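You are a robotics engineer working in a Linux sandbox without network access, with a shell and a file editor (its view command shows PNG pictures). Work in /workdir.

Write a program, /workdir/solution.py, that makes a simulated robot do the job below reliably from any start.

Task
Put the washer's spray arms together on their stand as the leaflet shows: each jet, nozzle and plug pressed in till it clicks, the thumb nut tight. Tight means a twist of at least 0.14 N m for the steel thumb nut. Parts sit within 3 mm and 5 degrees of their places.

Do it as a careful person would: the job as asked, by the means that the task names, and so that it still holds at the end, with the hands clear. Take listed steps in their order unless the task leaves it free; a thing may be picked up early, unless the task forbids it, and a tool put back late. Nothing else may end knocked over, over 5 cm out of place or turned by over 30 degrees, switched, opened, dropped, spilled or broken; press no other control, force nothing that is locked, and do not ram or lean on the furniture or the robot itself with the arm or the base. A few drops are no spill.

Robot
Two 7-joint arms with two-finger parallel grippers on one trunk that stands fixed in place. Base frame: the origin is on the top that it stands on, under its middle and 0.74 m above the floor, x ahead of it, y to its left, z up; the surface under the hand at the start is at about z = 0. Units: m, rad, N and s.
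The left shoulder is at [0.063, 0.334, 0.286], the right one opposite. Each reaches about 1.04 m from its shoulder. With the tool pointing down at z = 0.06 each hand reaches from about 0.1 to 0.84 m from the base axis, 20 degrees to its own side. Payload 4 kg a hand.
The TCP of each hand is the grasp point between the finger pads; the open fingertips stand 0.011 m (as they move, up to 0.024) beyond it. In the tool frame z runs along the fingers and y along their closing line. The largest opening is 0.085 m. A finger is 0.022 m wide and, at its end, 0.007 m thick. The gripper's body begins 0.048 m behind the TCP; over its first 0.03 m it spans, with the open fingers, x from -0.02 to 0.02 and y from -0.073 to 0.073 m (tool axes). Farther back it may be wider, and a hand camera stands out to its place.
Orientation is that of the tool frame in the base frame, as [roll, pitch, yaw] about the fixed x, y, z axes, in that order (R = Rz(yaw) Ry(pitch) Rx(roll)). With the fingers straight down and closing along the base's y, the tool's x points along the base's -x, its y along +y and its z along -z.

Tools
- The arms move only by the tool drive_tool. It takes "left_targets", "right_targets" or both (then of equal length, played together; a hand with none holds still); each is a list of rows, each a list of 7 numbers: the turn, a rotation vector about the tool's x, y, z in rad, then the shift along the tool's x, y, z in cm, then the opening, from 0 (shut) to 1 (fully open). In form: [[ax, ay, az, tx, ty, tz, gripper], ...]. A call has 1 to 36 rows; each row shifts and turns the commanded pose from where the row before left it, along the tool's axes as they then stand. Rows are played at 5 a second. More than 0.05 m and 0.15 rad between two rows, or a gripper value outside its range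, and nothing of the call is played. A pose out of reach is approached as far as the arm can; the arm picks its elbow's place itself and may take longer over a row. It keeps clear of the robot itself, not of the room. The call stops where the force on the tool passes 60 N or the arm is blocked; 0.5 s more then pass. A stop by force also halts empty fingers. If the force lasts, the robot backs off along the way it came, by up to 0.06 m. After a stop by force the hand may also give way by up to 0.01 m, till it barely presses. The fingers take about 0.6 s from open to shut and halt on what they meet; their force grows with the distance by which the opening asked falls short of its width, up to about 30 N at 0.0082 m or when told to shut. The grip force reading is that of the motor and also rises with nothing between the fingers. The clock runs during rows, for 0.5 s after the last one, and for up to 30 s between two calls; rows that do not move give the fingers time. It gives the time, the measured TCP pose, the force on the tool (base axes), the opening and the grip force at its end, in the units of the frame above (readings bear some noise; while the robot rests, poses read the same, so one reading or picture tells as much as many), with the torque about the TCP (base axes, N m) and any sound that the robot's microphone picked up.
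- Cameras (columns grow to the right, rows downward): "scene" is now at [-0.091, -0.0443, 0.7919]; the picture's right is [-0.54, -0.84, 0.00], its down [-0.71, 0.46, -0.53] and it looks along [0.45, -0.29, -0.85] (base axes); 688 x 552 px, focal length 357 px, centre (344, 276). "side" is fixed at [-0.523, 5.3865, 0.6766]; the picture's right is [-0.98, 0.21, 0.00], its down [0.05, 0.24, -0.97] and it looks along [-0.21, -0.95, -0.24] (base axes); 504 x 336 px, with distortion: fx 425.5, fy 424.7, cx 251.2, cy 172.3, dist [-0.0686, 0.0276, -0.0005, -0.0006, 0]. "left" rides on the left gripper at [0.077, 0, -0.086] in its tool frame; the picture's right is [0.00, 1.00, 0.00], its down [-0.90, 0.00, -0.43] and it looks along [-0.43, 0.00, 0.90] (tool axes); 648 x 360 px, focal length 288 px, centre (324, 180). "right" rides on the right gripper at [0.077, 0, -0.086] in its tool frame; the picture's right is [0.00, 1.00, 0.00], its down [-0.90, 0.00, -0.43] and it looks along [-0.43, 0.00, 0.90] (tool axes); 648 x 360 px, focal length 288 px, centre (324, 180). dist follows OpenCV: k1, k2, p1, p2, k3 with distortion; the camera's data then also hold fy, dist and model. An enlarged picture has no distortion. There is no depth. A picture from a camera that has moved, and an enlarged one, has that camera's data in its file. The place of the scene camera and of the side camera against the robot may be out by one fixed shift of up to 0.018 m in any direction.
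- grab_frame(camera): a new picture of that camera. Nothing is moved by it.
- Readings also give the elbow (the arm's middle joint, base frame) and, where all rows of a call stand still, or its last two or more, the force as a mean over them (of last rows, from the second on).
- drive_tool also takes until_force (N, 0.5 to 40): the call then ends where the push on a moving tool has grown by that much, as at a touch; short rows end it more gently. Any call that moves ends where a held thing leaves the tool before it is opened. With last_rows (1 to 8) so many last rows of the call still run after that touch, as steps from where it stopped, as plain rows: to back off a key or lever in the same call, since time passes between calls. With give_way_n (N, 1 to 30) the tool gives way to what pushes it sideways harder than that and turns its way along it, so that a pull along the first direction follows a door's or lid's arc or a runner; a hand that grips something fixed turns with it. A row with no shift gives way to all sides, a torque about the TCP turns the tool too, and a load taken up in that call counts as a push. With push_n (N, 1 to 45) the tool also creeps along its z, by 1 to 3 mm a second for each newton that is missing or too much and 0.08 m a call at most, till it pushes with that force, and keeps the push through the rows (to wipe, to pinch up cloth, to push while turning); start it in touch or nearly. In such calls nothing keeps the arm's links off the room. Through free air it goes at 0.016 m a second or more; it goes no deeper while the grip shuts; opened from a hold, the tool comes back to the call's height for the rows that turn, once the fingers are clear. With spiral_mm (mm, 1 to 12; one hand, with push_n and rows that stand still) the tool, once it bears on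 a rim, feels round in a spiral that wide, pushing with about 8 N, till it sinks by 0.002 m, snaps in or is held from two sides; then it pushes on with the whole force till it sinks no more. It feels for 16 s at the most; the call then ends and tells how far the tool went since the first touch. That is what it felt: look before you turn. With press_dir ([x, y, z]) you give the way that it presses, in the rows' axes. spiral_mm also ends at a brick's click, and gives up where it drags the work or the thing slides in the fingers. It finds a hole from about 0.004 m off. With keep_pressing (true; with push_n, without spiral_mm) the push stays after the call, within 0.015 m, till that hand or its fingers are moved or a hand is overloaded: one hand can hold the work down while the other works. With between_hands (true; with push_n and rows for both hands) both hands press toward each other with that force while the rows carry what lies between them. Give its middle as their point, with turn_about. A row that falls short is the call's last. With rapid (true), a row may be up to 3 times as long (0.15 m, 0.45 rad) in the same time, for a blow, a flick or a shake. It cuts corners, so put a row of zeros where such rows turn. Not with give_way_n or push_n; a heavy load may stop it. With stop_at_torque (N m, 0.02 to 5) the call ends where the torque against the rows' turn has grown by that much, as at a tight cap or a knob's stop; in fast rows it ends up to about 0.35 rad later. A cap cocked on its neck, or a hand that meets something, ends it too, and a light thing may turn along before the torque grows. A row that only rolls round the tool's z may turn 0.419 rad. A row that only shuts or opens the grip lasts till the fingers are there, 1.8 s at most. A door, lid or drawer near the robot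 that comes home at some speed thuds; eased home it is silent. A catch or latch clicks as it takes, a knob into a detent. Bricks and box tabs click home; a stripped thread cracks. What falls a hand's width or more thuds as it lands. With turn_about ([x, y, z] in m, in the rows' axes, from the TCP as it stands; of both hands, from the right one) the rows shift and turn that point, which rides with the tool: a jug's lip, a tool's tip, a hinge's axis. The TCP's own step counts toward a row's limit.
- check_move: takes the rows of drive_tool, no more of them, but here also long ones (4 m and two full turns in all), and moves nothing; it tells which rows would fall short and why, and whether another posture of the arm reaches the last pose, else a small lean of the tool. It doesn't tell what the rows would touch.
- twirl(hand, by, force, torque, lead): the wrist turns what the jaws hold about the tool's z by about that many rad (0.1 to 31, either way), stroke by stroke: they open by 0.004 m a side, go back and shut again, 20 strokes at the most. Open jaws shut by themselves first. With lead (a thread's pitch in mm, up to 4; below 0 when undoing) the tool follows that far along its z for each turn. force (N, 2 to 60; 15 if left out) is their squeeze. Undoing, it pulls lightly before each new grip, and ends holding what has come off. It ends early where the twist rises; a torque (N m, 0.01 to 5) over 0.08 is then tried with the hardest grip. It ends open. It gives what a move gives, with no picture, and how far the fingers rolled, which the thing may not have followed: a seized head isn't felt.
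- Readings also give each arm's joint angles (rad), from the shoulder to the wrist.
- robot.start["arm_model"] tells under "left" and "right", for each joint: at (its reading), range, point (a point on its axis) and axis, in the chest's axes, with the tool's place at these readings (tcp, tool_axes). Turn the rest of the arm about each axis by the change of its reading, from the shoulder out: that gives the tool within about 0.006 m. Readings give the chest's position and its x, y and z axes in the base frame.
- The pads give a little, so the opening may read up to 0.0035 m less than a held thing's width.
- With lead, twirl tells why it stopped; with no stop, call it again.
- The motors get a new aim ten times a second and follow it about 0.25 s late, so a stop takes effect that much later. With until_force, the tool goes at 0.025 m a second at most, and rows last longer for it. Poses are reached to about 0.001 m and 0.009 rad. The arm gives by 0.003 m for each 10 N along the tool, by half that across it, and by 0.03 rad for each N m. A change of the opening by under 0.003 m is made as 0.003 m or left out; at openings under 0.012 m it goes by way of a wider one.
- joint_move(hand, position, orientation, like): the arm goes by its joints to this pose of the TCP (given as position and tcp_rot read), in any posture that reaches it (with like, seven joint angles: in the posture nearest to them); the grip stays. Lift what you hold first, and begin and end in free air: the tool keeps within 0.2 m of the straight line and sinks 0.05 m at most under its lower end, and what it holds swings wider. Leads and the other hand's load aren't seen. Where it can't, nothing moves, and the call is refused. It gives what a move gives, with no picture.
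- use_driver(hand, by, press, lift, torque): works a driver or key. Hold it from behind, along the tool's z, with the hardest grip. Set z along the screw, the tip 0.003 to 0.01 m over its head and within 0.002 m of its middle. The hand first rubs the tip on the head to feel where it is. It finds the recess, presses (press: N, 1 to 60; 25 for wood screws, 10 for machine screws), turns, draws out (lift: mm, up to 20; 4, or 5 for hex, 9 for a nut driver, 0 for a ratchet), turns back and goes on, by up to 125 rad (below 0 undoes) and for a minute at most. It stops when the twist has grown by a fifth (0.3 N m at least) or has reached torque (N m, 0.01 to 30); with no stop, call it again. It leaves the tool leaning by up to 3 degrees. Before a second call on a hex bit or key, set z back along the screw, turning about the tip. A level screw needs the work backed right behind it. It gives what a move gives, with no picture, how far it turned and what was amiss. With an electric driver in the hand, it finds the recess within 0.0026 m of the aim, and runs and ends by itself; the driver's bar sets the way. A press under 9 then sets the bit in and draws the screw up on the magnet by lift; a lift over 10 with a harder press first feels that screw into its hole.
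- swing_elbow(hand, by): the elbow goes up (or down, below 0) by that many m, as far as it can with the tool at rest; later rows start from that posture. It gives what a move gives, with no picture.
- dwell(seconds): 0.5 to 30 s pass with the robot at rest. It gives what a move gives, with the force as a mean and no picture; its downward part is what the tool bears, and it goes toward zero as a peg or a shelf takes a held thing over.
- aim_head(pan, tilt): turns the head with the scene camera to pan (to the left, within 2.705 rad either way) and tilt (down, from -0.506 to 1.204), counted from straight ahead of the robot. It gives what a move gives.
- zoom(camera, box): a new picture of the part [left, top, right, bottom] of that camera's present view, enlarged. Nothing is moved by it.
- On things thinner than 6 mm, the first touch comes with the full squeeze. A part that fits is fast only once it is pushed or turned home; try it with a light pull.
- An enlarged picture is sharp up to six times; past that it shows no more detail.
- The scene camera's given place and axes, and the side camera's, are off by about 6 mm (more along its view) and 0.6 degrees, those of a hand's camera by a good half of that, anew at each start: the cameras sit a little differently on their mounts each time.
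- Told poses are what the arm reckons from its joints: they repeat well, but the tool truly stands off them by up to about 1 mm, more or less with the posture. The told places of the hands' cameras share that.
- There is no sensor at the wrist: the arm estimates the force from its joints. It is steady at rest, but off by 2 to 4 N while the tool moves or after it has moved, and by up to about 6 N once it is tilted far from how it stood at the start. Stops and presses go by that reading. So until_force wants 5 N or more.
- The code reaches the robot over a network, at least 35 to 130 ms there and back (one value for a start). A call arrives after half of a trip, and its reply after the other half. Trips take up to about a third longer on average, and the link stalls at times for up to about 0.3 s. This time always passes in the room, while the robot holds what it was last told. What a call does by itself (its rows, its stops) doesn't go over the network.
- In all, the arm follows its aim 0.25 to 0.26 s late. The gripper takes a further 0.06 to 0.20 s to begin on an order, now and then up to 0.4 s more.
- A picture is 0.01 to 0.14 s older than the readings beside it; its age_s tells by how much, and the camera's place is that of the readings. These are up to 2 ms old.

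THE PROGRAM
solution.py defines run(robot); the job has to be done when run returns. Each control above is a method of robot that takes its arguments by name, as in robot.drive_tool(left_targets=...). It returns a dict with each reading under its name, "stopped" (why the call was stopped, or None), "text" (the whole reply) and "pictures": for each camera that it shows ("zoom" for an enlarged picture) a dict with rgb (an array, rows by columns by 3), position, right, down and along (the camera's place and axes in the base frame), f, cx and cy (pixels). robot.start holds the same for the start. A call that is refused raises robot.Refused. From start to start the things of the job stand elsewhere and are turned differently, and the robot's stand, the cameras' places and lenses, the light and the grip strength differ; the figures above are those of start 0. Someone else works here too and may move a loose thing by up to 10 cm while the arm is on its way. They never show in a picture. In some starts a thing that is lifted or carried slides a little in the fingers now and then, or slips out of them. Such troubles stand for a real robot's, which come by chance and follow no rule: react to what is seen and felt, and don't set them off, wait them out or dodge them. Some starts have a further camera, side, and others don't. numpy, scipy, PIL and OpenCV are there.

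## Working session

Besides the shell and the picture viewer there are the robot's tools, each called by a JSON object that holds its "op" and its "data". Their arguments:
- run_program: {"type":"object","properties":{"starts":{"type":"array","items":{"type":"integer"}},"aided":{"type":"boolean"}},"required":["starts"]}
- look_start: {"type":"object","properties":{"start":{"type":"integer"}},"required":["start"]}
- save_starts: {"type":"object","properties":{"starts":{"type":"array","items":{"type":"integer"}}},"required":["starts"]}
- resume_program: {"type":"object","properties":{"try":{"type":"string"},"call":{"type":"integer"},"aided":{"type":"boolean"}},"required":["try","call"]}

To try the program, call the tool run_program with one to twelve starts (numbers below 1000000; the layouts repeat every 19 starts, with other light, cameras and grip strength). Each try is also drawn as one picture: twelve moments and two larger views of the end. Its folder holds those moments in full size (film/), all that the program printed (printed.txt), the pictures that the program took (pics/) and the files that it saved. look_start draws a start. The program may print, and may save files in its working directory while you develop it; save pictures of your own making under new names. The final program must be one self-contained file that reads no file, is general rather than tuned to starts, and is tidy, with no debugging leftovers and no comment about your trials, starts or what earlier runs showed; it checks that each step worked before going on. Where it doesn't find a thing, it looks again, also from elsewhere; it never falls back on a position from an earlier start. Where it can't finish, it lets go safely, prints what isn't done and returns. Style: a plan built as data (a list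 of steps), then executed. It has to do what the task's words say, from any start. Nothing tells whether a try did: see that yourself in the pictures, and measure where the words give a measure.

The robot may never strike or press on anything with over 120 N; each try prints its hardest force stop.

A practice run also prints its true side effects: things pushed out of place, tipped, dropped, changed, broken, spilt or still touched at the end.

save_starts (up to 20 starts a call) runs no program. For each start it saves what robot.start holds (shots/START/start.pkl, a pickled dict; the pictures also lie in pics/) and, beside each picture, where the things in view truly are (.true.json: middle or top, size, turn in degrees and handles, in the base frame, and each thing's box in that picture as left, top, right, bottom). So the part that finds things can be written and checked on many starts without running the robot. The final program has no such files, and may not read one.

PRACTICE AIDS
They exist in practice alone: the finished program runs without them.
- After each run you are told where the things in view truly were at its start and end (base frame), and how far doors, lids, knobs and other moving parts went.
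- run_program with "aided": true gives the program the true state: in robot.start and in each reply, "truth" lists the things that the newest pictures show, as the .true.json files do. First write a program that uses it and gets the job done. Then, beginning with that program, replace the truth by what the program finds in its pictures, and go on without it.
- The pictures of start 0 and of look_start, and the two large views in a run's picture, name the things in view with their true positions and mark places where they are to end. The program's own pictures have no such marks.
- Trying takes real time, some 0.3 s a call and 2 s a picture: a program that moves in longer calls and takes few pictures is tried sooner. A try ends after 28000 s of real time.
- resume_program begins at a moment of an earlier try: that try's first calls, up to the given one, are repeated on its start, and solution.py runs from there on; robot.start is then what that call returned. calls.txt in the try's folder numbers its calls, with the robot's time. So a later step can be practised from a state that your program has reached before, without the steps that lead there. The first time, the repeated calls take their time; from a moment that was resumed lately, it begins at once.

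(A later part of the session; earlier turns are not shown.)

{"op": "run_program", "data": {"starts": [7,8,9,10,11,12,13,14,15,16,17,18]}}

```text
start 7: the program ran to its end; ended at 96 s after 33 calls; force stops 0; side effects: none; picture: runs/039_start7/film.png
truly, at the start (base frame, m): bearing ring middle [0.416, 0.279, 0.005], turned -101.0 degrees; wide wash arm middle [0.358, 0.145, 0.012], turned 0.0 degrees; narrow rinse arm middle [0.161, -0.128, 0.008], turned 176.0 degrees; brass bush middle [0.305, -0.289, 0.004], turned -151.0 degrees; steel thumb nut middle [0.533, -0.536, 0.008], turned 26.0 degrees; red rinse nozzle middle [0.376, -0.161, 0.013], turned -177.0 degrees; red rinse nozzle middle [0.218, -0.266, 0.007], turned -121.0 degrees; red rinse nozzle middle [0.319, -0.162, 0.013], turned -140.0 degrees; red rinse nozzle middle [0.355, -0.105, 0.013], turned -112.0 degrees; blue wash jet middle [0.272, 0.404, 0.009], turned -79.0 degrees; blue wash jet middle [0.483, 0.203, 0.009], turned -65.0 degrees; blue wash jet middle [0.326, -0.051, 0.015], turned 51.0 degrees; blue wash jet middle [0.324, 0.075, 0.009], turned -81.0 degrees; orange wash jet middle [0.074, 0.128, 0.009], turned 135.0 degrees; orange wash jet middle [0.533, 0.262, 0.009], turned 4.0 degrees; black end plug middle [0.151, 0.268, 0.009], turned -177.0 degrees
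truly, at the end (base frame, m): bearing ring middle [0.416, 0.279, 0.005], turned -101.0 degrees; wide wash arm middle [0.358, 0.145, 0.012], turned 0.0 degrees; spacer sleeve middle [0.191, -0.542, 0.011], turned 162.0 degrees; narrow rinse arm middle [0.161, -0.128, 0.008], turned 176.0 degrees; brass bush middle [0.305, -0.289, 0.004], turned -151.0 degrees; steel thumb nut middle [0.533, -0.536, 0.008], turned 26.0 degrees; red rinse nozzle middle [0.376, -0.161, 0.013], turned -177.0 degrees; red rinse nozzle middle [0.218, -0.266, 0.007], turned -121.0 degrees; red rinse nozzle middle [0.319, -0.162, 0.013], turned -140.0 degrees; red rinse nozzle middle [0.355, -0.105, 0.013], turned -112.0 degrees; blue wash jet middle [0.272, 0.404, 0.009], turned -79.0 degrees; blue wash jet middle [0.483, 0.203, 0.009], turned -65.0 degrees; blue wash jet middle [0.326, -0.051, 0.015], turned 51.0 degrees; blue wash jet middle [0.324, 0.075, 0.009], turned -81.0 degrees; orange wash jet middle [0.074, 0.128, 0.009], turned 135.0 degrees; orange wash jet middle [0.533, 0.262, 0.009], turned 4.0 degrees
#24 counts [1, 1, 1, 1, 1, 1, 2, 2, 4, 4] 2

start 8: the program ran to its end; ended at 101 s after 32 calls; force stops 0; side effects: none; picture: runs/039_start8/film.png
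truly, at the start (base frame, m): bearing ring middle [0.524, 0.063, 0.005], turned 32.0 degrees; wide wash arm middle [0.127, 0.101, 0.012], turned 96.0 degrees; spacer sleeve middle [0.405, -0.294, 0.011], turned 136.0 degrees; narrow rinse arm middle [0.286, -0.173, 0.008], turned 70.0 degrees; brass bush middle [0.301, -0.497, 0.004], turned -7.0 degrees; steel thumb nut middle [0.484, -0.288, 0.008], turned 12.0 degrees; red rinse nozzle middle [0.517, -0.235, 0.007], turned -78.0 degrees; red rinse nozzle middle [0.464, -0.346, 0.007], turned 36.0 degrees; red rinse nozzle middle [0.491, -0.161, 0.007], turned -99.0 degrees; red rinse nozzle middle [0.551, -0.154, 0.007], turned -60.0 degrees; blue wash jet middle [0.368, 0.218, 0.009], turned -2.0 degrees; blue wash jet middle [0.238, 0.48, 0.009], turned -53.0 degrees; blue wash jet middle [0.485, 0.187, 0.009], turned 41.0 degrees; blue wash jet middle [0.305, 0.259, 0.009], turned -20.0 degrees; orange wash jet middle [0.588, 0.405, 0.009], turned -122.0 degrees; orange wash jet middle [0.148, 0.361, 0.009], turned 27.0 degrees
truly, at the end (base frame, m): bearing ring middle [0.524, 0.063, 0.005], turned 32.0 degrees; wide wash arm middle [0.127, 0.101, 0.012], turned 96.0 degrees; spacer sleeve middle [0.405, -0.294, 0.011], turned 136.0 degrees; narrow rinse arm middle [0.286, -0.173, 0.008], turned 70.0 degrees; brass bush middle [0.301, -0.497, 0.004], turned -7.0 degrees; steel thumb nut middle [0.484, -0.288, 0.008], turned 12.0 degrees; red rinse nozzle middle [0.517, -0.235, 0.007], turned -78.0 degrees; red rinse nozzle middle [0.464, -0.346, 0.007], turned 36.0 degrees; red rinse nozzle middle [0.491, -0.161, 0.007], turned -99.0 degrees; red rinse nozzle middle [0.551, -0.154, 0.007], turned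 -60.0 degrees; blue wash jet middle [0.368, 0.218, 0.009], turned -2.0 degrees; blue wash jet middle [0.238, 0.48, 0.009], turned -53.0 degrees; blue wash jet middle [0.485, 0.187, 0.009], turned 41.0 degrees; blue wash jet middle [0.305, 0.259, 0.009], turned -20.0 degrees; orange wash jet middle [0.588, 0.405, 0.009], turned -122.0 degrees; orange wash jet middle [0.148, 0.361, 0.009], turned 27.0 degrees
#32 counts [1, 1, 1, 1, 1, 1, 2, 2, 4, 4] 2

start 9: the program ran to its end; ended at 119 s after 33 calls; force stops 0; side effects: none; picture: runs/039_start9/film.png
truly, at the start (base frame, m): bearing ring middle [0.49, 0.455, 0.005], turned -167.0 degrees; wide wash arm middle [0.294, 0.366, 0.012], turned -5.0 degrees; spacer sleeve middle [0.327, -0.301, 0.011], turned 110.0 degrees; narrow rinse arm middle [0.187, 0.053, 0.008], turned 29.0 degrees; brass bush middle [0.458, -0.127, 0.004], turned -89.0 degrees; steel thumb nut middle [0.467, -0.241, 0.008], turned 26.0 degrees; red rinse nozzle middle [0.353, -0.083, 0.007], turned 75.0 degrees; red rinse nozzle middle [0.345, -0.034, 0.007], turned 83.0 degrees; red rinse nozzle middle [0.111, -0.101, 0.007], turned -59.0 degrees; red rinse nozzle middle [0.377, -0.343, 0.007], turned -68.0 degrees; blue wash jet middle [0.343, 0.598, 0.009], turned -95.0 degrees; blue wash jet middle [0.542, 0.31, 0.009], turned -58.0 degrees; orange wash jet middle [0.52, 0.363, 0.009], turned -44.0 degrees; orange wash jet middle [0.444, 0.6, 0.009], turned 68.0 degrees; black end plug middle [0.382, 0.636, 0.009], turned 117.0 degrees; black end plug middle [0.341, 0.223, 0.015], turned 110.0 degrees
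truly, at the end (base frame, m): bearing ring middle [0.49, 0.455, 0.005], turned -167.0 degrees; wide wash arm middle [0.294, 0.366, 0.012], turned -5.0 degrees; spacer sleeve middle [0.327, -0.301, 0.011], turned 110.0 degrees; narrow rinse arm middle [0.187, 0.053, 0.008], turned 29.0 degrees; brass bush middle [0.458, -0.127, 0.004], turned -89.0 degrees; steel thumb nut middle [0.467, -0.241, 0.008], turned 26.0 degrees; red rinse nozzle middle [0.353, -0.083, 0.007], turned 75.0 degrees; red rinse nozzle middle [0.345, -0.034, 0.007], turned 83.0 degrees; red rinse nozzle middle [0.111, -0.101, 0.007], turned -59.0 degrees; red rinse nozzle middle [0.377, -0.343, 0.007], turned -68.0 degrees; blue wash jet middle [0.343, 0.598, 0.009], turned -95.0 degrees; blue wash jet middle [0.542, 0.31, 0.009], turned -58.0 degrees; orange wash jet middle [0.52, 0.363, 0.009], turned -44.0 degrees; orange wash jet middle [0.444, 0.6, 0.009], turned 68.0 degrees; black end plug middle [0.382, 0.636, 0.009], turned 117.0 degrees; black end plug middle [0.341, 0.223, 0.015], turned 110.0 degrees
#33 counts [1, 1, 1, 1, 1, 1, 2, 2, 4, 4] 2

start 10: the program ran to its end; ended at 189 s after 53 calls; force stops 0; side effects: none; picture: runs/039_start10/film.png
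truly, at the start (base frame, m): bearing ring middle [0.42, 0.074, 0.005], turned 164.0 degrees; wide wash arm middle [0.334, 0.15, 0.012], turned 0.0 degrees; spacer sleeve middle [0.296, -0.33, 0.011], turned 79.0 degrees; narrow rinse arm middle [0.026, -0.177, 0.008], turned 92.0 degrees; brass bush middle [0.441, -0.272, 0.004], turned -166.0 degrees; steel thumb nut middle [0.241, -0.284, 0.008], turned -84.0 degrees; red rinse nozzle middle [0.181, -0.141, 0.007], turned -37.0 degrees; red rinse nozzle middle [0.332, -0.132, 0.013], turned -173.0 degrees; red rinse nozzle middle [0.328, -0.571, 0.007], turned 12.0 degrees; red rinse nozzle middle [0.488, -0.406, 0.007], turned 22.0 degrees; blue wash jet middle [0.41, 0.396, 0.009], turned -103.0 degrees; blue wash jet middle [0.335, 0.091, 0.009], turned -64.0 degrees; blue wash jet middle [0.425, 0.345, 0.009], turned 30.0 degrees; blue wash jet middle [0.299, -0.08, 0.014], turned 105.0 degrees; orange wash jet middle [0.16, 0.043, 0.009], turned 3.0 degrees; orange wash jet middle [0.331, 0.374, 0.009], turned 165.0 degrees
truly, at the end (base frame, m): bearing ring middle [0.42, 0.074, 0.005], turned 164.0 degrees; wide wash arm middle [0.334, 0.15, 0.012], turned 0.0 degrees; spacer sleeve middle [0.296, -0.33, 0.011], turned 79.0 degrees; narrow rinse arm middle [0.026, -0.177, 0.008], turned 92.0 degrees; brass bush middle [0.441, -0.272, 0.004], turned -166.0 degrees; steel thumb nut middle [0.241, -0.284, 0.008], turned -84.0 degrees; red rinse nozzle middle [0.181, -0.141, 0.007], turned -37.0 degrees; red rinse nozzle middle [0.332, -0.132, 0.013], turned -173.0 degrees; red rinse nozzle middle [0.328, -0.571, 0.007], turned 12.0 degrees; red rinse nozzle middle [0.488, -0.406, 0.007], turned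 22.0 degrees; blue wash jet middle [0.41, 0.396, 0.009], turned -103.0 degrees; blue wash jet middle [0.335, 0.091, 0.009], turned -64.0 degrees; blue wash jet middle [0.425, 0.345, 0.009], turned 30.0 degrees; blue wash jet middle [0.299, -0.08, 0.014], turned 105.0 degrees; orange wash jet middle [0.16, 0.043, 0.009], turned 3.0 degrees; orange wash jet middle [0.331, 0.374, 0.009], turned 165.0 degrees
#53 counts [1, 1, 1, 1, 1, 1, 2, 2, 4, 4] 2

start 11: the program ran to its end; ended at 181 s after 54 calls; force stops 0; side effects: none; picture: runs/039_start11/film.png
truly, at the start (base frame, m): bearing ring middle [0.427, 0.165, 0.005], turned 24.0 degrees; wide wash arm middle [0.534, 0.065, 0.012], turned -92.0 degrees; spacer sleeve middle [0.416, -0.223, 0.011], turned -178.0 degrees; narrow rinse arm middle [0.588, -0.304, 0.008], turned 97.0 degrees; brass bush middle [0.361, -0.48, 0.004], turned -67.0 degrees; steel thumb nut middle [0.183, -0.145, 0.008], turned -6.0 degrees; red rinse nozzle middle [0.454, -0.104, 0.013], turned 106.0 degrees; red rinse nozzle middle [0.439, -0.388, 0.007], turned 140.0 degrees; red rinse nozzle middle [0.1, -0.268, 0.007], turned 165.0 degrees; red rinse nozzle middle [0.362, -0.084, 0.013], turned -166.0 degrees; blue wash jet middle [0.232, 0.072, 0.009], turned -15.0 degrees; blue wash jet middle [0.616, 0.4, 0.009], turned -152.0 degrees; blue wash jet middle [0.401, 0.49, 0.009], turned 167.0 degrees; blue wash jet middle [0.354, 0.549, 0.009], turned 143.0 degrees; orange wash jet middle [0.296, 0.254, 0.009], turned 56.0 degrees; orange wash jet middle [0.08, 0.194, 0.009], turned -18.0 degrees
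truly, at the end (base frame, m): bearing ring middle [0.427, 0.165, 0.005], turned 24.0 degrees; wide wash arm middle [0.534, 0.065, 0.012], turned -92.0 degrees; spacer sleeve middle [0.416, -0.223, 0.011], turned -178.0 degrees; narrow rinse arm middle [0.588, -0.304, 0.008], turned 97.0 degrees; brass bush middle [0.361, -0.48, 0.004], turned -67.0 degrees; steel thumb nut middle [0.183, -0.145, 0.008], turned -6.0 degrees; red rinse nozzle middle [0.454, -0.104, 0.013], turned 106.0 degrees; red rinse nozzle middle [0.439, -0.388, 0.007], turned 140.0 degrees; red rinse nozzle middle [0.1, -0.268, 0.007], turned 165.0 degrees; red rinse nozzle middle [0.362, -0.084, 0.013], turned -166.0 degrees; blue wash jet middle [0.232, 0.072, 0.009], turned -15.0 degrees; blue wash jet middle [0.616, 0.4, 0.009], turned -152.0 degrees; blue wash jet middle [0.401, 0.49, 0.009], turned 167.0 degrees; blue wash jet middle [0.354, 0.549, 0.009], turned 143.0 degrees; orange wash jet middle [0.296, 0.254, 0.009], turned 56.0 degrees; orange wash jet middle [0.08, 0.194, 0.009], turned -18.0 degrees
#54 counts [1, 1, 1, 1, 1, 1, 2, 2, 4, 4] 2

start 12: the program ran to its end; ended at 75 s after 27 calls; force stops 0; side effects: none; picture: runs/039_start12/film.png
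truly, at the start (base frame, m): bearing ring middle [0.487, 0.357, 0.005], turned -132.0 degrees; wide wash arm middle [0.244, 0.168, 0.012], turned -3.0 degrees; spacer sleeve middle [0.373, -0.294, 0.011], turned -155.0 degrees; narrow rinse arm middle [0.17, -0.573, 0.008], turned -74.0 degrees; brass bush middle [0.488, -0.482, 0.004], turned 64.0 degrees; steel thumb nut middle [0.152, -0.383, 0.008], turned -169.0 degrees; red rinse nozzle middle [0.307, -0.334, 0.007], turned -115.0 degrees; red rinse nozzle middle [0.346, -0.406, 0.007], turned -61.0 degrees; red rinse nozzle middle [0.363, -0.213, 0.013], turned 130.0 degrees; blue wash jet middle [0.457, 0.22, 0.009], turned 57.0 degrees; blue wash jet middle [0.418, 0.288, 0.009], turned 91.0 degrees; blue wash jet middle [0.417, 0.095, 0.009], turned -67.0 degrees; blue wash jet middle [0.102, -0.055, 0.009], turned -22.0 degrees; orange wash jet middle [0.284, 0.367, 0.009], turned -83.0 degrees; orange wash jet middle [0.366, -0.112, 0.015], turned 87.0 degrees; black end plug middle [0.191, 0.003, 0.009], turned 144.0 degrees
truly, at the end (base frame, m): bearing ring middle [0.487, 0.357, 0.005], turned -132.0 degrees; wide wash arm middle [0.244, 0.168, 0.012], turned -3.0 degrees; spacer sleeve middle [0.373, -0.294, 0.011], turned -155.0 degrees; narrow rinse arm middle [0.17, -0.573, 0.008], turned -74.0 degrees; brass bush middle [0.488, -0.482, 0.004], turned 64.0 degrees; steel thumb nut middle [0.152, -0.383, 0.008], turned -169.0 degrees; red rinse nozzle middle [0.188, -0.266, 0.007], turned -53.0 degrees; red rinse nozzle middle [0.307, -0.334, 0.007], turned -115.0 degrees; red rinse nozzle middle [0.346, -0.406, 0.007], turned -61.0 degrees; red rinse nozzle middle [0.363, -0.213, 0.013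], turned 130.0 degrees; blue wash jet middle [0.457, 0.22, 0.009], turned 57.0 degrees; blue wash jet middle [0.418, 0.288, 0.009], turned 91.0 degrees; blue wash jet middle [0.417, 0.095, 0.009], turned -67.0 degrees; blue wash jet middle [0.102, -0.055, 0.009], turned -22.0 degrees; orange wash jet middle [0.284, 0.367, 0.009], turned -83.0 degrees; orange wash jet middle [0.366, -0.112, 0.015], turned 87.0 degrees
#27 counts [1, 1, 1, 1, 1, 1, 2, 2, 4, 4] 2

start 13: the program ran to its end; ended at 116 s after 34 calls; force stops 0; side effects: none; picture: runs/039_start13/film.png
truly, at the start (base frame, m): bearing ring middle [0.54, 0.055, 0.005], turned 102.0 degrees; wide wash arm middle [0.262, -0.023, 0.012], turned 176.0 degrees; spacer sleeve middle [0.413, -0.66, 0.011], turned -74.0 degrees; narrow rinse arm middle [0.425, -0.517, 0.008], turned -89.0 degrees; brass bush middle [0.354, -0.43, 0.004], turned -122.0 degrees; steel thumb nut middle [0.163, -0.383, 0.008], turned -49.0 degrees; red rinse nozzle middle [0.198, -0.67, 0.007], turned -54.0 degrees; red rinse nozzle middle [0.195, -0.292, 0.007], turned 162.0 degrees; red rinse nozzle middle [0.256, -0.341, 0.007], turned -175.0 degrees; blue wash jet middle [0.222, -0.107, 0.009], turned -38.0 degrees; blue wash jet middle [0.499, 0.232, 0.009], turned 127.0 degrees; blue wash jet middle [0.249, 0.216, 0.009], turned -73.0 degrees; blue wash jet middle [0.173, -0.229, 0.009], turned 119.0 degrees; orange wash jet middle [0.169, 0.135, 0.009], turned 40.0 degrees; orange wash jet middle [0.516, -0.105, 0.009], turned 102.0 degrees; black end plug middle [0.54, -0.005, 0.009], turned -157.0 degrees
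truly, at the end (base frame, m): bearing ring middle [0.54, 0.055, 0.005], turned 102.0 degrees; wide wash arm middle [0.262, -0.023, 0.012], turned 176.0 degrees; spacer sleeve middle [0.413, -0.66, 0.011], turned -74.0 degrees; narrow rinse arm middle [0.425, -0.517, 0.008], turned -89.0 degrees; brass bush middle [0.354, -0.43, 0.004], turned -122.0 degrees; steel thumb nut middle [0.163, -0.383, 0.008], turned -49.0 degrees; red rinse nozzle middle [0.057, -0.412, 0.007], turned 47.0 degrees; red rinse nozzle middle [0.198, -0.67, 0.007], turned -54.0 degrees; red rinse nozzle middle [0.195, -0.292, 0.007], turned 162.0 degrees; red rinse nozzle middle [0.256, -0.341, 0.007], turned -175.0 degrees; blue wash jet middle [0.222, -0.107, 0.009], turned -38.0 degrees; blue wash jet middle [0.499, 0.232, 0.009], turned 127.0 degrees; blue wash jet middle [0.249, 0.216, 0.009], turned -73.0 degrees; blue wash jet middle [0.173, -0.229, 0.009], turned 119.0 degrees; orange wash jet middle [0.169, 0.135, 0.009], turned 40.0 degrees; orange wash jet middle [0.516, -0.105, 0.009], turned 102.0 degrees
#25 counts [1, 1, 1, 1, 1, 1, 2, 2, 4, 4] 2

start 14: the program ran to its end; ended at 112 s after 36 calls; force stops 0; side effects: none; picture: runs/039_start14/film.png
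truly, at the start (base frame, m): bearing ring middle [0.486, 0.083, 0.005], turned -167.0 degrees; wide wash arm middle [0.4, -0.105, 0.012], turned 0.0 degrees; spacer sleeve middle [0.365, -0.877, 0.011], turned 169.0 degrees; narrow rinse arm middle [0.486, -0.631, 0.008], turned -94.0 degrees; brass bush middle [0.431, -0.747, 0.004], turned -26.0 degrees; steel thumb nut middle [0.222, -0.612, 0.008], turned -101.0 degrees; red rinse nozzle middle [0.359, -0.392, 0.013], turned -91.0 degrees; red rinse nozzle middle [0.147, -0.672, 0.007], turned -7.0 degrees; red rinse nozzle middle [0.436, -0.725, 0.007], turned 69.0 degrees; red rinse nozzle middle [0.599, -0.74, 0.007], turned 11.0 degrees; blue wash jet middle [0.174, 0.049, 0.009], turned 145.0 degrees; blue wash jet middle [0.229, -0.292, 0.009], turned 87.0 degrees; blue wash jet middle [0.148, 0.116, 0.009], turned -150.0 degrees; blue wash jet middle [0.061, -0.064, 0.009], turned 90.0 degrees; orange wash jet middle [0.397, -0.156, 0.009], turned -74.0 degrees; orange wash jet middle [0.347, 0.101, 0.009], turned -39.0 degrees
truly, at the end (base frame, m): bearing ring middle [0.486, 0.083, 0.005], turned -167.0 degrees; wide wash arm middle [0.4, -0.105, 0.012], turned 0.0 degrees; narrow rinse arm middle [0.486, -0.631, 0.008], turned -94.0 degrees; brass bush middle [0.431, -0.747, 0.004], turned -26.0 degrees; steel thumb nut middle [0.222, -0.612, 0.008], turned -101.0 degrees; red rinse nozzle middle [0.359, -0.392, 0.013], turned -91.0 degrees; red rinse nozzle middle [0.147, -0.672, 0.007], turned -7.0 degrees; blue wash jet middle [0.174, 0.049, 0.009], turned 145.0 degrees; blue wash jet middle [0.229, -0.292, 0.009], turned 87.0 degrees; blue wash jet middle [0.148, 0.116, 0.009], turned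 -150.0 degrees; blue wash jet middle [0.061, -0.064, 0.009], turned 90.0 degrees; orange wash jet middle [0.397, -0.156, 0.009], turned -74.0 degrees; orange wash jet middle [0.347, 0.101, 0.009], turned -39.0 degrees; black end plug middle [0.052, -0.249, 0.009], turned -83.0 degrees; black end plug middle [0.461, -0.165, 0.009], turned -148.0 degrees; jet board middle [0.329, 0.02, 0.007], turned -90.0 degrees
#26 counts [1, 1, 1, 1, 1, 1, 2, 2, 4, 4] 2

start 15: the program ran to its end; ended at 97 s after 32 calls; force stops 0; side effects: none; picture: runs/039_start15/film.png
truly, at the start (base frame, m): bearing ring middle [0.598, 0.273, 0.005], turned -51.0 degrees; wide wash arm middle [0.277, 0.205, 0.012], turned 5.0 degrees; spacer sleeve middle [0.544, -0.303, 0.011], turned 86.0 degrees; narrow rinse arm middle [0.361, -0.3, 0.008], turned -93.0 degrees; brass bush middle [0.167, -0.313, 0.004], turned 34.0 degrees; steel thumb nut middle [0.248, -0.505, 0.008], turned -79.0 degrees; red rinse nozzle middle [0.408, -0.459, 0.007], turned -78.0 degrees; red rinse nozzle middle [0.154, -0.131, 0.007], turned -56.0 degrees; red rinse nozzle middle [0.242, -0.211, 0.007], turned -25.0 degrees; red rinse nozzle middle [0.54, -0.18, 0.007], turned -156.0 degrees; blue wash jet middle [0.501, 0.28, 0.009], turned -165.0 degrees; blue wash jet middle [0.424, 0.038, 0.015], turned 24.0 degrees; blue wash jet middle [0.339, -0.004, 0.015], turned 8.0 degrees; blue wash jet middle [0.527, -0.022, 0.009], turned 175.0 degrees; orange wash jet middle [0.142, 0.29, 0.009], turned 178.0 degrees; orange wash jet middle [0.487, 0.212, 0.009], turned -34.0 degrees
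truly, at the end (base frame, m): bearing ring middle [0.598, 0.273, 0.005], turned -51.0 degrees; wide wash arm middle [0.277, 0.205, 0.012], turned 5.0 degrees; spacer sleeve middle [0.544, -0.303, 0.011], turned 86.0 degrees; narrow rinse arm middle [0.361, -0.3, 0.008], turned -93.0 degrees; brass bush middle [0.167, -0.313, 0.004], turned 34.0 degrees; steel thumb nut middle [0.248, -0.505, 0.008], turned -79.0 degrees; red rinse nozzle middle [0.408, -0.459, 0.007], turned -78.0 degrees; red rinse nozzle middle [0.154, -0.131, 0.007], turned -56.0 degrees; red rinse nozzle middle [0.242, -0.211, 0.007], turned -25.0 degrees; red rinse nozzle middle [0.54, -0.18, 0.007], turned -156.0 degrees; blue wash jet middle [0.501, 0.28, 0.009], turned -165.0 degrees; blue wash jet middle [0.424, 0.038, 0.015], turned 24.0 degrees; blue wash jet middle [0.339, -0.004, 0.015], turned 8.0 degrees; blue wash jet middle [0.527, -0.022, 0.009], turned 175.0 degrees; orange wash jet middle [0.142, 0.29, 0.009], turned 178.0 degrees; orange wash jet middle [0.487, 0.212, 0.009], turned -34.0 degrees
#24 counts [1, 1, 1, 1, 1, 1, 2, 2, 4, 4] 2

start 16: the program ran to its end; ended at 133 s after 37 calls; force stops 0; side effects: none; picture: runs/039_start16/film.png
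truly, at the start (base frame, m): bearing ring middle [0.109, 0.235, 0.005], turned -45.0 degrees; wide wash arm middle [0.172, -0.111, 0.012], turned 83.0 degrees; spacer sleeve middle [0.542, -0.199, 0.011], turned -29.0 degrees; narrow rinse arm middle [0.269, -0.374, 0.008], turned -115.0 degrees; brass bush middle [0.379, -0.524, 0.004], turned 14.0 degrees; steel thumb nut middle [0.593, -0.486, 0.008], turned -99.0 degrees; red rinse nozzle middle [0.436, -0.348, 0.007], turned 110.0 degrees; red rinse nozzle middle [0.423, -0.284, 0.013], turned 12.0 degrees; red rinse nozzle middle [0.549, -0.282, 0.007], turned -1.0 degrees; red rinse nozzle middle [0.481, -0.393, 0.007], turned -113.0 degrees; blue wash jet middle [0.416, 0.323, 0.009], turned -68.0 degrees; blue wash jet middle [0.147, 0.093, 0.009], turned 125.0 degrees; blue wash jet middle [0.671, 0.124, 0.009], turned 68.0 degrees; blue wash jet middle [0.521, -0.04, 0.009], turned 134.0 degrees; orange wash jet middle [0.336, -0.227, 0.015], turned -12.0 degrees; orange wash jet middle [0.431, 0.125, 0.009], turned 105.0 degrees
truly, at the end (base frame, m): bearing ring middle [0.109, 0.235, 0.005], turned -45.0 degrees; wide wash arm middle [0.172, -0.111, 0.012], turned 83.0 degrees; spacer sleeve middle [0.542, -0.199, 0.011], turned -29.0 degrees; narrow rinse arm middle [0.269, -0.374, 0.008], turned -115.0 degrees; brass bush middle [0.379, -0.524, 0.004], turned 14.0 degrees; steel thumb nut middle [0.593, -0.486, 0.008], turned -99.0 degrees; red rinse nozzle middle [0.436, -0.348, 0.007], turned 110.0 degrees; red rinse nozzle middle [0.423, -0.284, 0.013], turned 12.0 degrees; red rinse nozzle middle [0.549, -0.282, 0.007], turned -1.0 degrees; red rinse nozzle middle [0.481, -0.393, 0.007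], turned -113.0 degrees; blue wash jet middle [0.416, 0.323, 0.009], turned -68.0 degrees; blue wash jet middle [0.147, 0.093, 0.009], turned 125.0 degrees; blue wash jet middle [0.671, 0.124, 0.009], turned 68.0 degrees; blue wash jet middle [0.521, -0.04, 0.009], turned 134.0 degrees; orange wash jet middle [0.336, -0.227, 0.015], turned -12.0 degrees; orange wash jet middle [0.431, 0.125, 0.009], turned 105.0 degrees
#28 counts [1, 1, 1, 1, 1, 1, 2, 2, 4, 4] 2

start 17: the program ran to its end; ended at 104 s after 35 calls; force stops 0; side effects: none; picture: runs/039_start17/film.png
truly, at the start (base frame, m): bearing ring middle [0.539, -0.006, 0.005], turned 50.0 degrees; wide wash arm middle [0.298, -0.118, 0.012], turned 4.0 degrees; spacer sleeve middle [0.53, -0.843, 0.011], turned -71.0 degrees; narrow rinse arm middle [0.173, -0.493, 0.008], turned 78.0 degrees; brass bush middle [0.393, -0.551, 0.004], turned -49.0 degrees; steel thumb nut middle [0.479, -0.567, 0.008], turned -18.0 degrees; red rinse nozzle middle [0.412, -0.516, 0.007], turned -15.0 degrees; red rinse nozzle middle [0.376, -0.664, 0.007], turned -88.0 degrees; red rinse nozzle middle [0.086, -0.635, 0.007], turned 59.0 degrees; blue wash jet middle [0.493, -0.189, 0.009], turned 170.0 degrees; blue wash jet middle [0.412, -0.268, 0.015], turned -60.0 degrees; blue wash jet middle [0.33, -0.222, 0.015], turned 109.0 degrees; blue wash jet middle [0.533, -0.072, 0.009], turned 176.0 degrees; orange wash jet middle [0.062, -0.055, 0.009], turned 8.0 degrees; orange wash jet middle [0.383, -0.195, 0.008], turned 44.0 degrees; black end plug middle [0.35, 0.161, 0.009], turned 113.0 degrees
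truly, at the end (base frame, m): bearing ring middle [0.539, -0.006, 0.005], turned 50.0 degrees; wide wash arm middle [0.298, -0.118, 0.012], turned 4.0 degrees; spacer sleeve middle [0.53, -0.843, 0.011], turned -71.0 degrees; narrow rinse arm middle [0.173, -0.493, 0.008], turned 78.0 degrees; brass bush middle [0.393, -0.551, 0.004], turned -49.0 degrees; steel thumb nut middle [0.479, -0.567, 0.008], turned -18.0 degrees; red rinse nozzle middle [0.412, -0.516, 0.007], turned -15.0 degrees; red rinse nozzle middle [0.376, -0.664, 0.007], turned -88.0 degrees; red rinse nozzle middle [0.086, -0.635, 0.007], turned 59.0 degrees; blue wash jet middle [0.493, -0.189, 0.009], turned 170.0 degrees; blue wash jet middle [0.412, -0.268, 0.015], turned -60.0 degrees; blue wash jet middle [0.33, -0.222, 0.015], turned 109.0 degrees; blue wash jet middle [0.533, -0.072, 0.009], turned 176.0 degrees; orange wash jet middle [0.062, -0.055, 0.009], turned 8.0 degrees; orange wash jet middle [0.383, -0.195, 0.008], turned 44.0 degrees; black end plug middle [0.35, 0.161, 0.009], turned 113.0 degrees
#25 counts [1, 1, 1, 1, 1, 1, 2, 2, 4, 4] 2

start 18: the program ran to its end; ended at 107 s after 38 calls; force stops 0; side effects: none; picture: runs/039_start18/film.png
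truly, at the start (base frame, m): bearing ring middle [0.422, 0.197, 0.005], turned -114.0 degrees; wide wash arm middle [0.198, 0.197, 0.012], turned 8.0 degrees; spacer sleeve middle [0.174, -0.299, 0.011], turned -64.0 degrees; narrow rinse arm middle [0.224, -0.234, 0.008], turned -87.0 degrees; brass bush middle [0.542, -0.06, 0.004], turned -174.0 degrees; steel thumb nut middle [0.142, -0.086, 0.008], turned -83.0 degrees; red rinse nozzle middle [0.645, -0.428, 0.007], turned -145.0 degrees; red rinse nozzle middle [0.278, -0.285, 0.007], turned 84.0 degrees; red rinse nozzle middle [0.526, -0.218, 0.007], turned -139.0 degrees; red rinse nozzle middle [0.426, -0.535, 0.007], turned -23.0 degrees; blue wash jet middle [0.362, -0.096, 0.015], turned 95.0 degrees; blue wash jet middle [0.487, 0.116, 0.009], turned 38.0 degrees; blue wash jet middle [0.337, 0.449, 0.009], turned -12.0 degrees; orange wash jet middle [0.549, 0.115, 0.009], turned -114.0 degrees; orange wash jet middle [0.479, 0.211, 0.009], turned 37.0 degrees; black end plug middle [0.458, 0.426, 0.009], turned -26.0 degrees
truly, at the end (base frame, m): bearing ring middle [0.422, 0.197, 0.005], turned -114.0 degrees; wide wash arm middle [0.198, 0.197, 0.012], turned 8.0 degrees; spacer sleeve middle [0.174, -0.299, 0.011], turned -64.0 degrees; narrow rinse arm middle [0.224, -0.234, 0.008], turned -87.0 degrees; brass bush middle [0.542, -0.06, 0.004], turned -174.0 degrees; steel thumb nut middle [0.142, -0.086, 0.008], turned -83.0 degrees; red rinse nozzle middle [0.278, -0.285, 0.007], turned 84.0 degrees; red rinse nozzle middle [0.526, -0.218, 0.007], turned -139.0 degrees; red rinse nozzle middle [0.426, -0.535, 0.007], turned -23.0 degrees; blue wash jet middle [0.362, -0.096, 0.015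], turned 95.0 degrees; blue wash jet middle [0.487, 0.116, 0.009], turned 38.0 degrees; blue wash jet middle [0.337, 0.449, 0.009], turned -12.0 degrees; blue wash jet middle [0.182, 0.416, 0.009], turned -6.0 degrees; orange wash jet middle [0.549, 0.115, 0.009], turned -114.0 degrees; orange wash jet middle [0.479, 0.211, 0.009], turned 37.0 degrees; black end plug middle [0.458, 0.426, 0.009], turned -26.0 degrees
#24 counts [1, 1, 1, 1, 1, 1, 2, 2, 4, 4] 2
```

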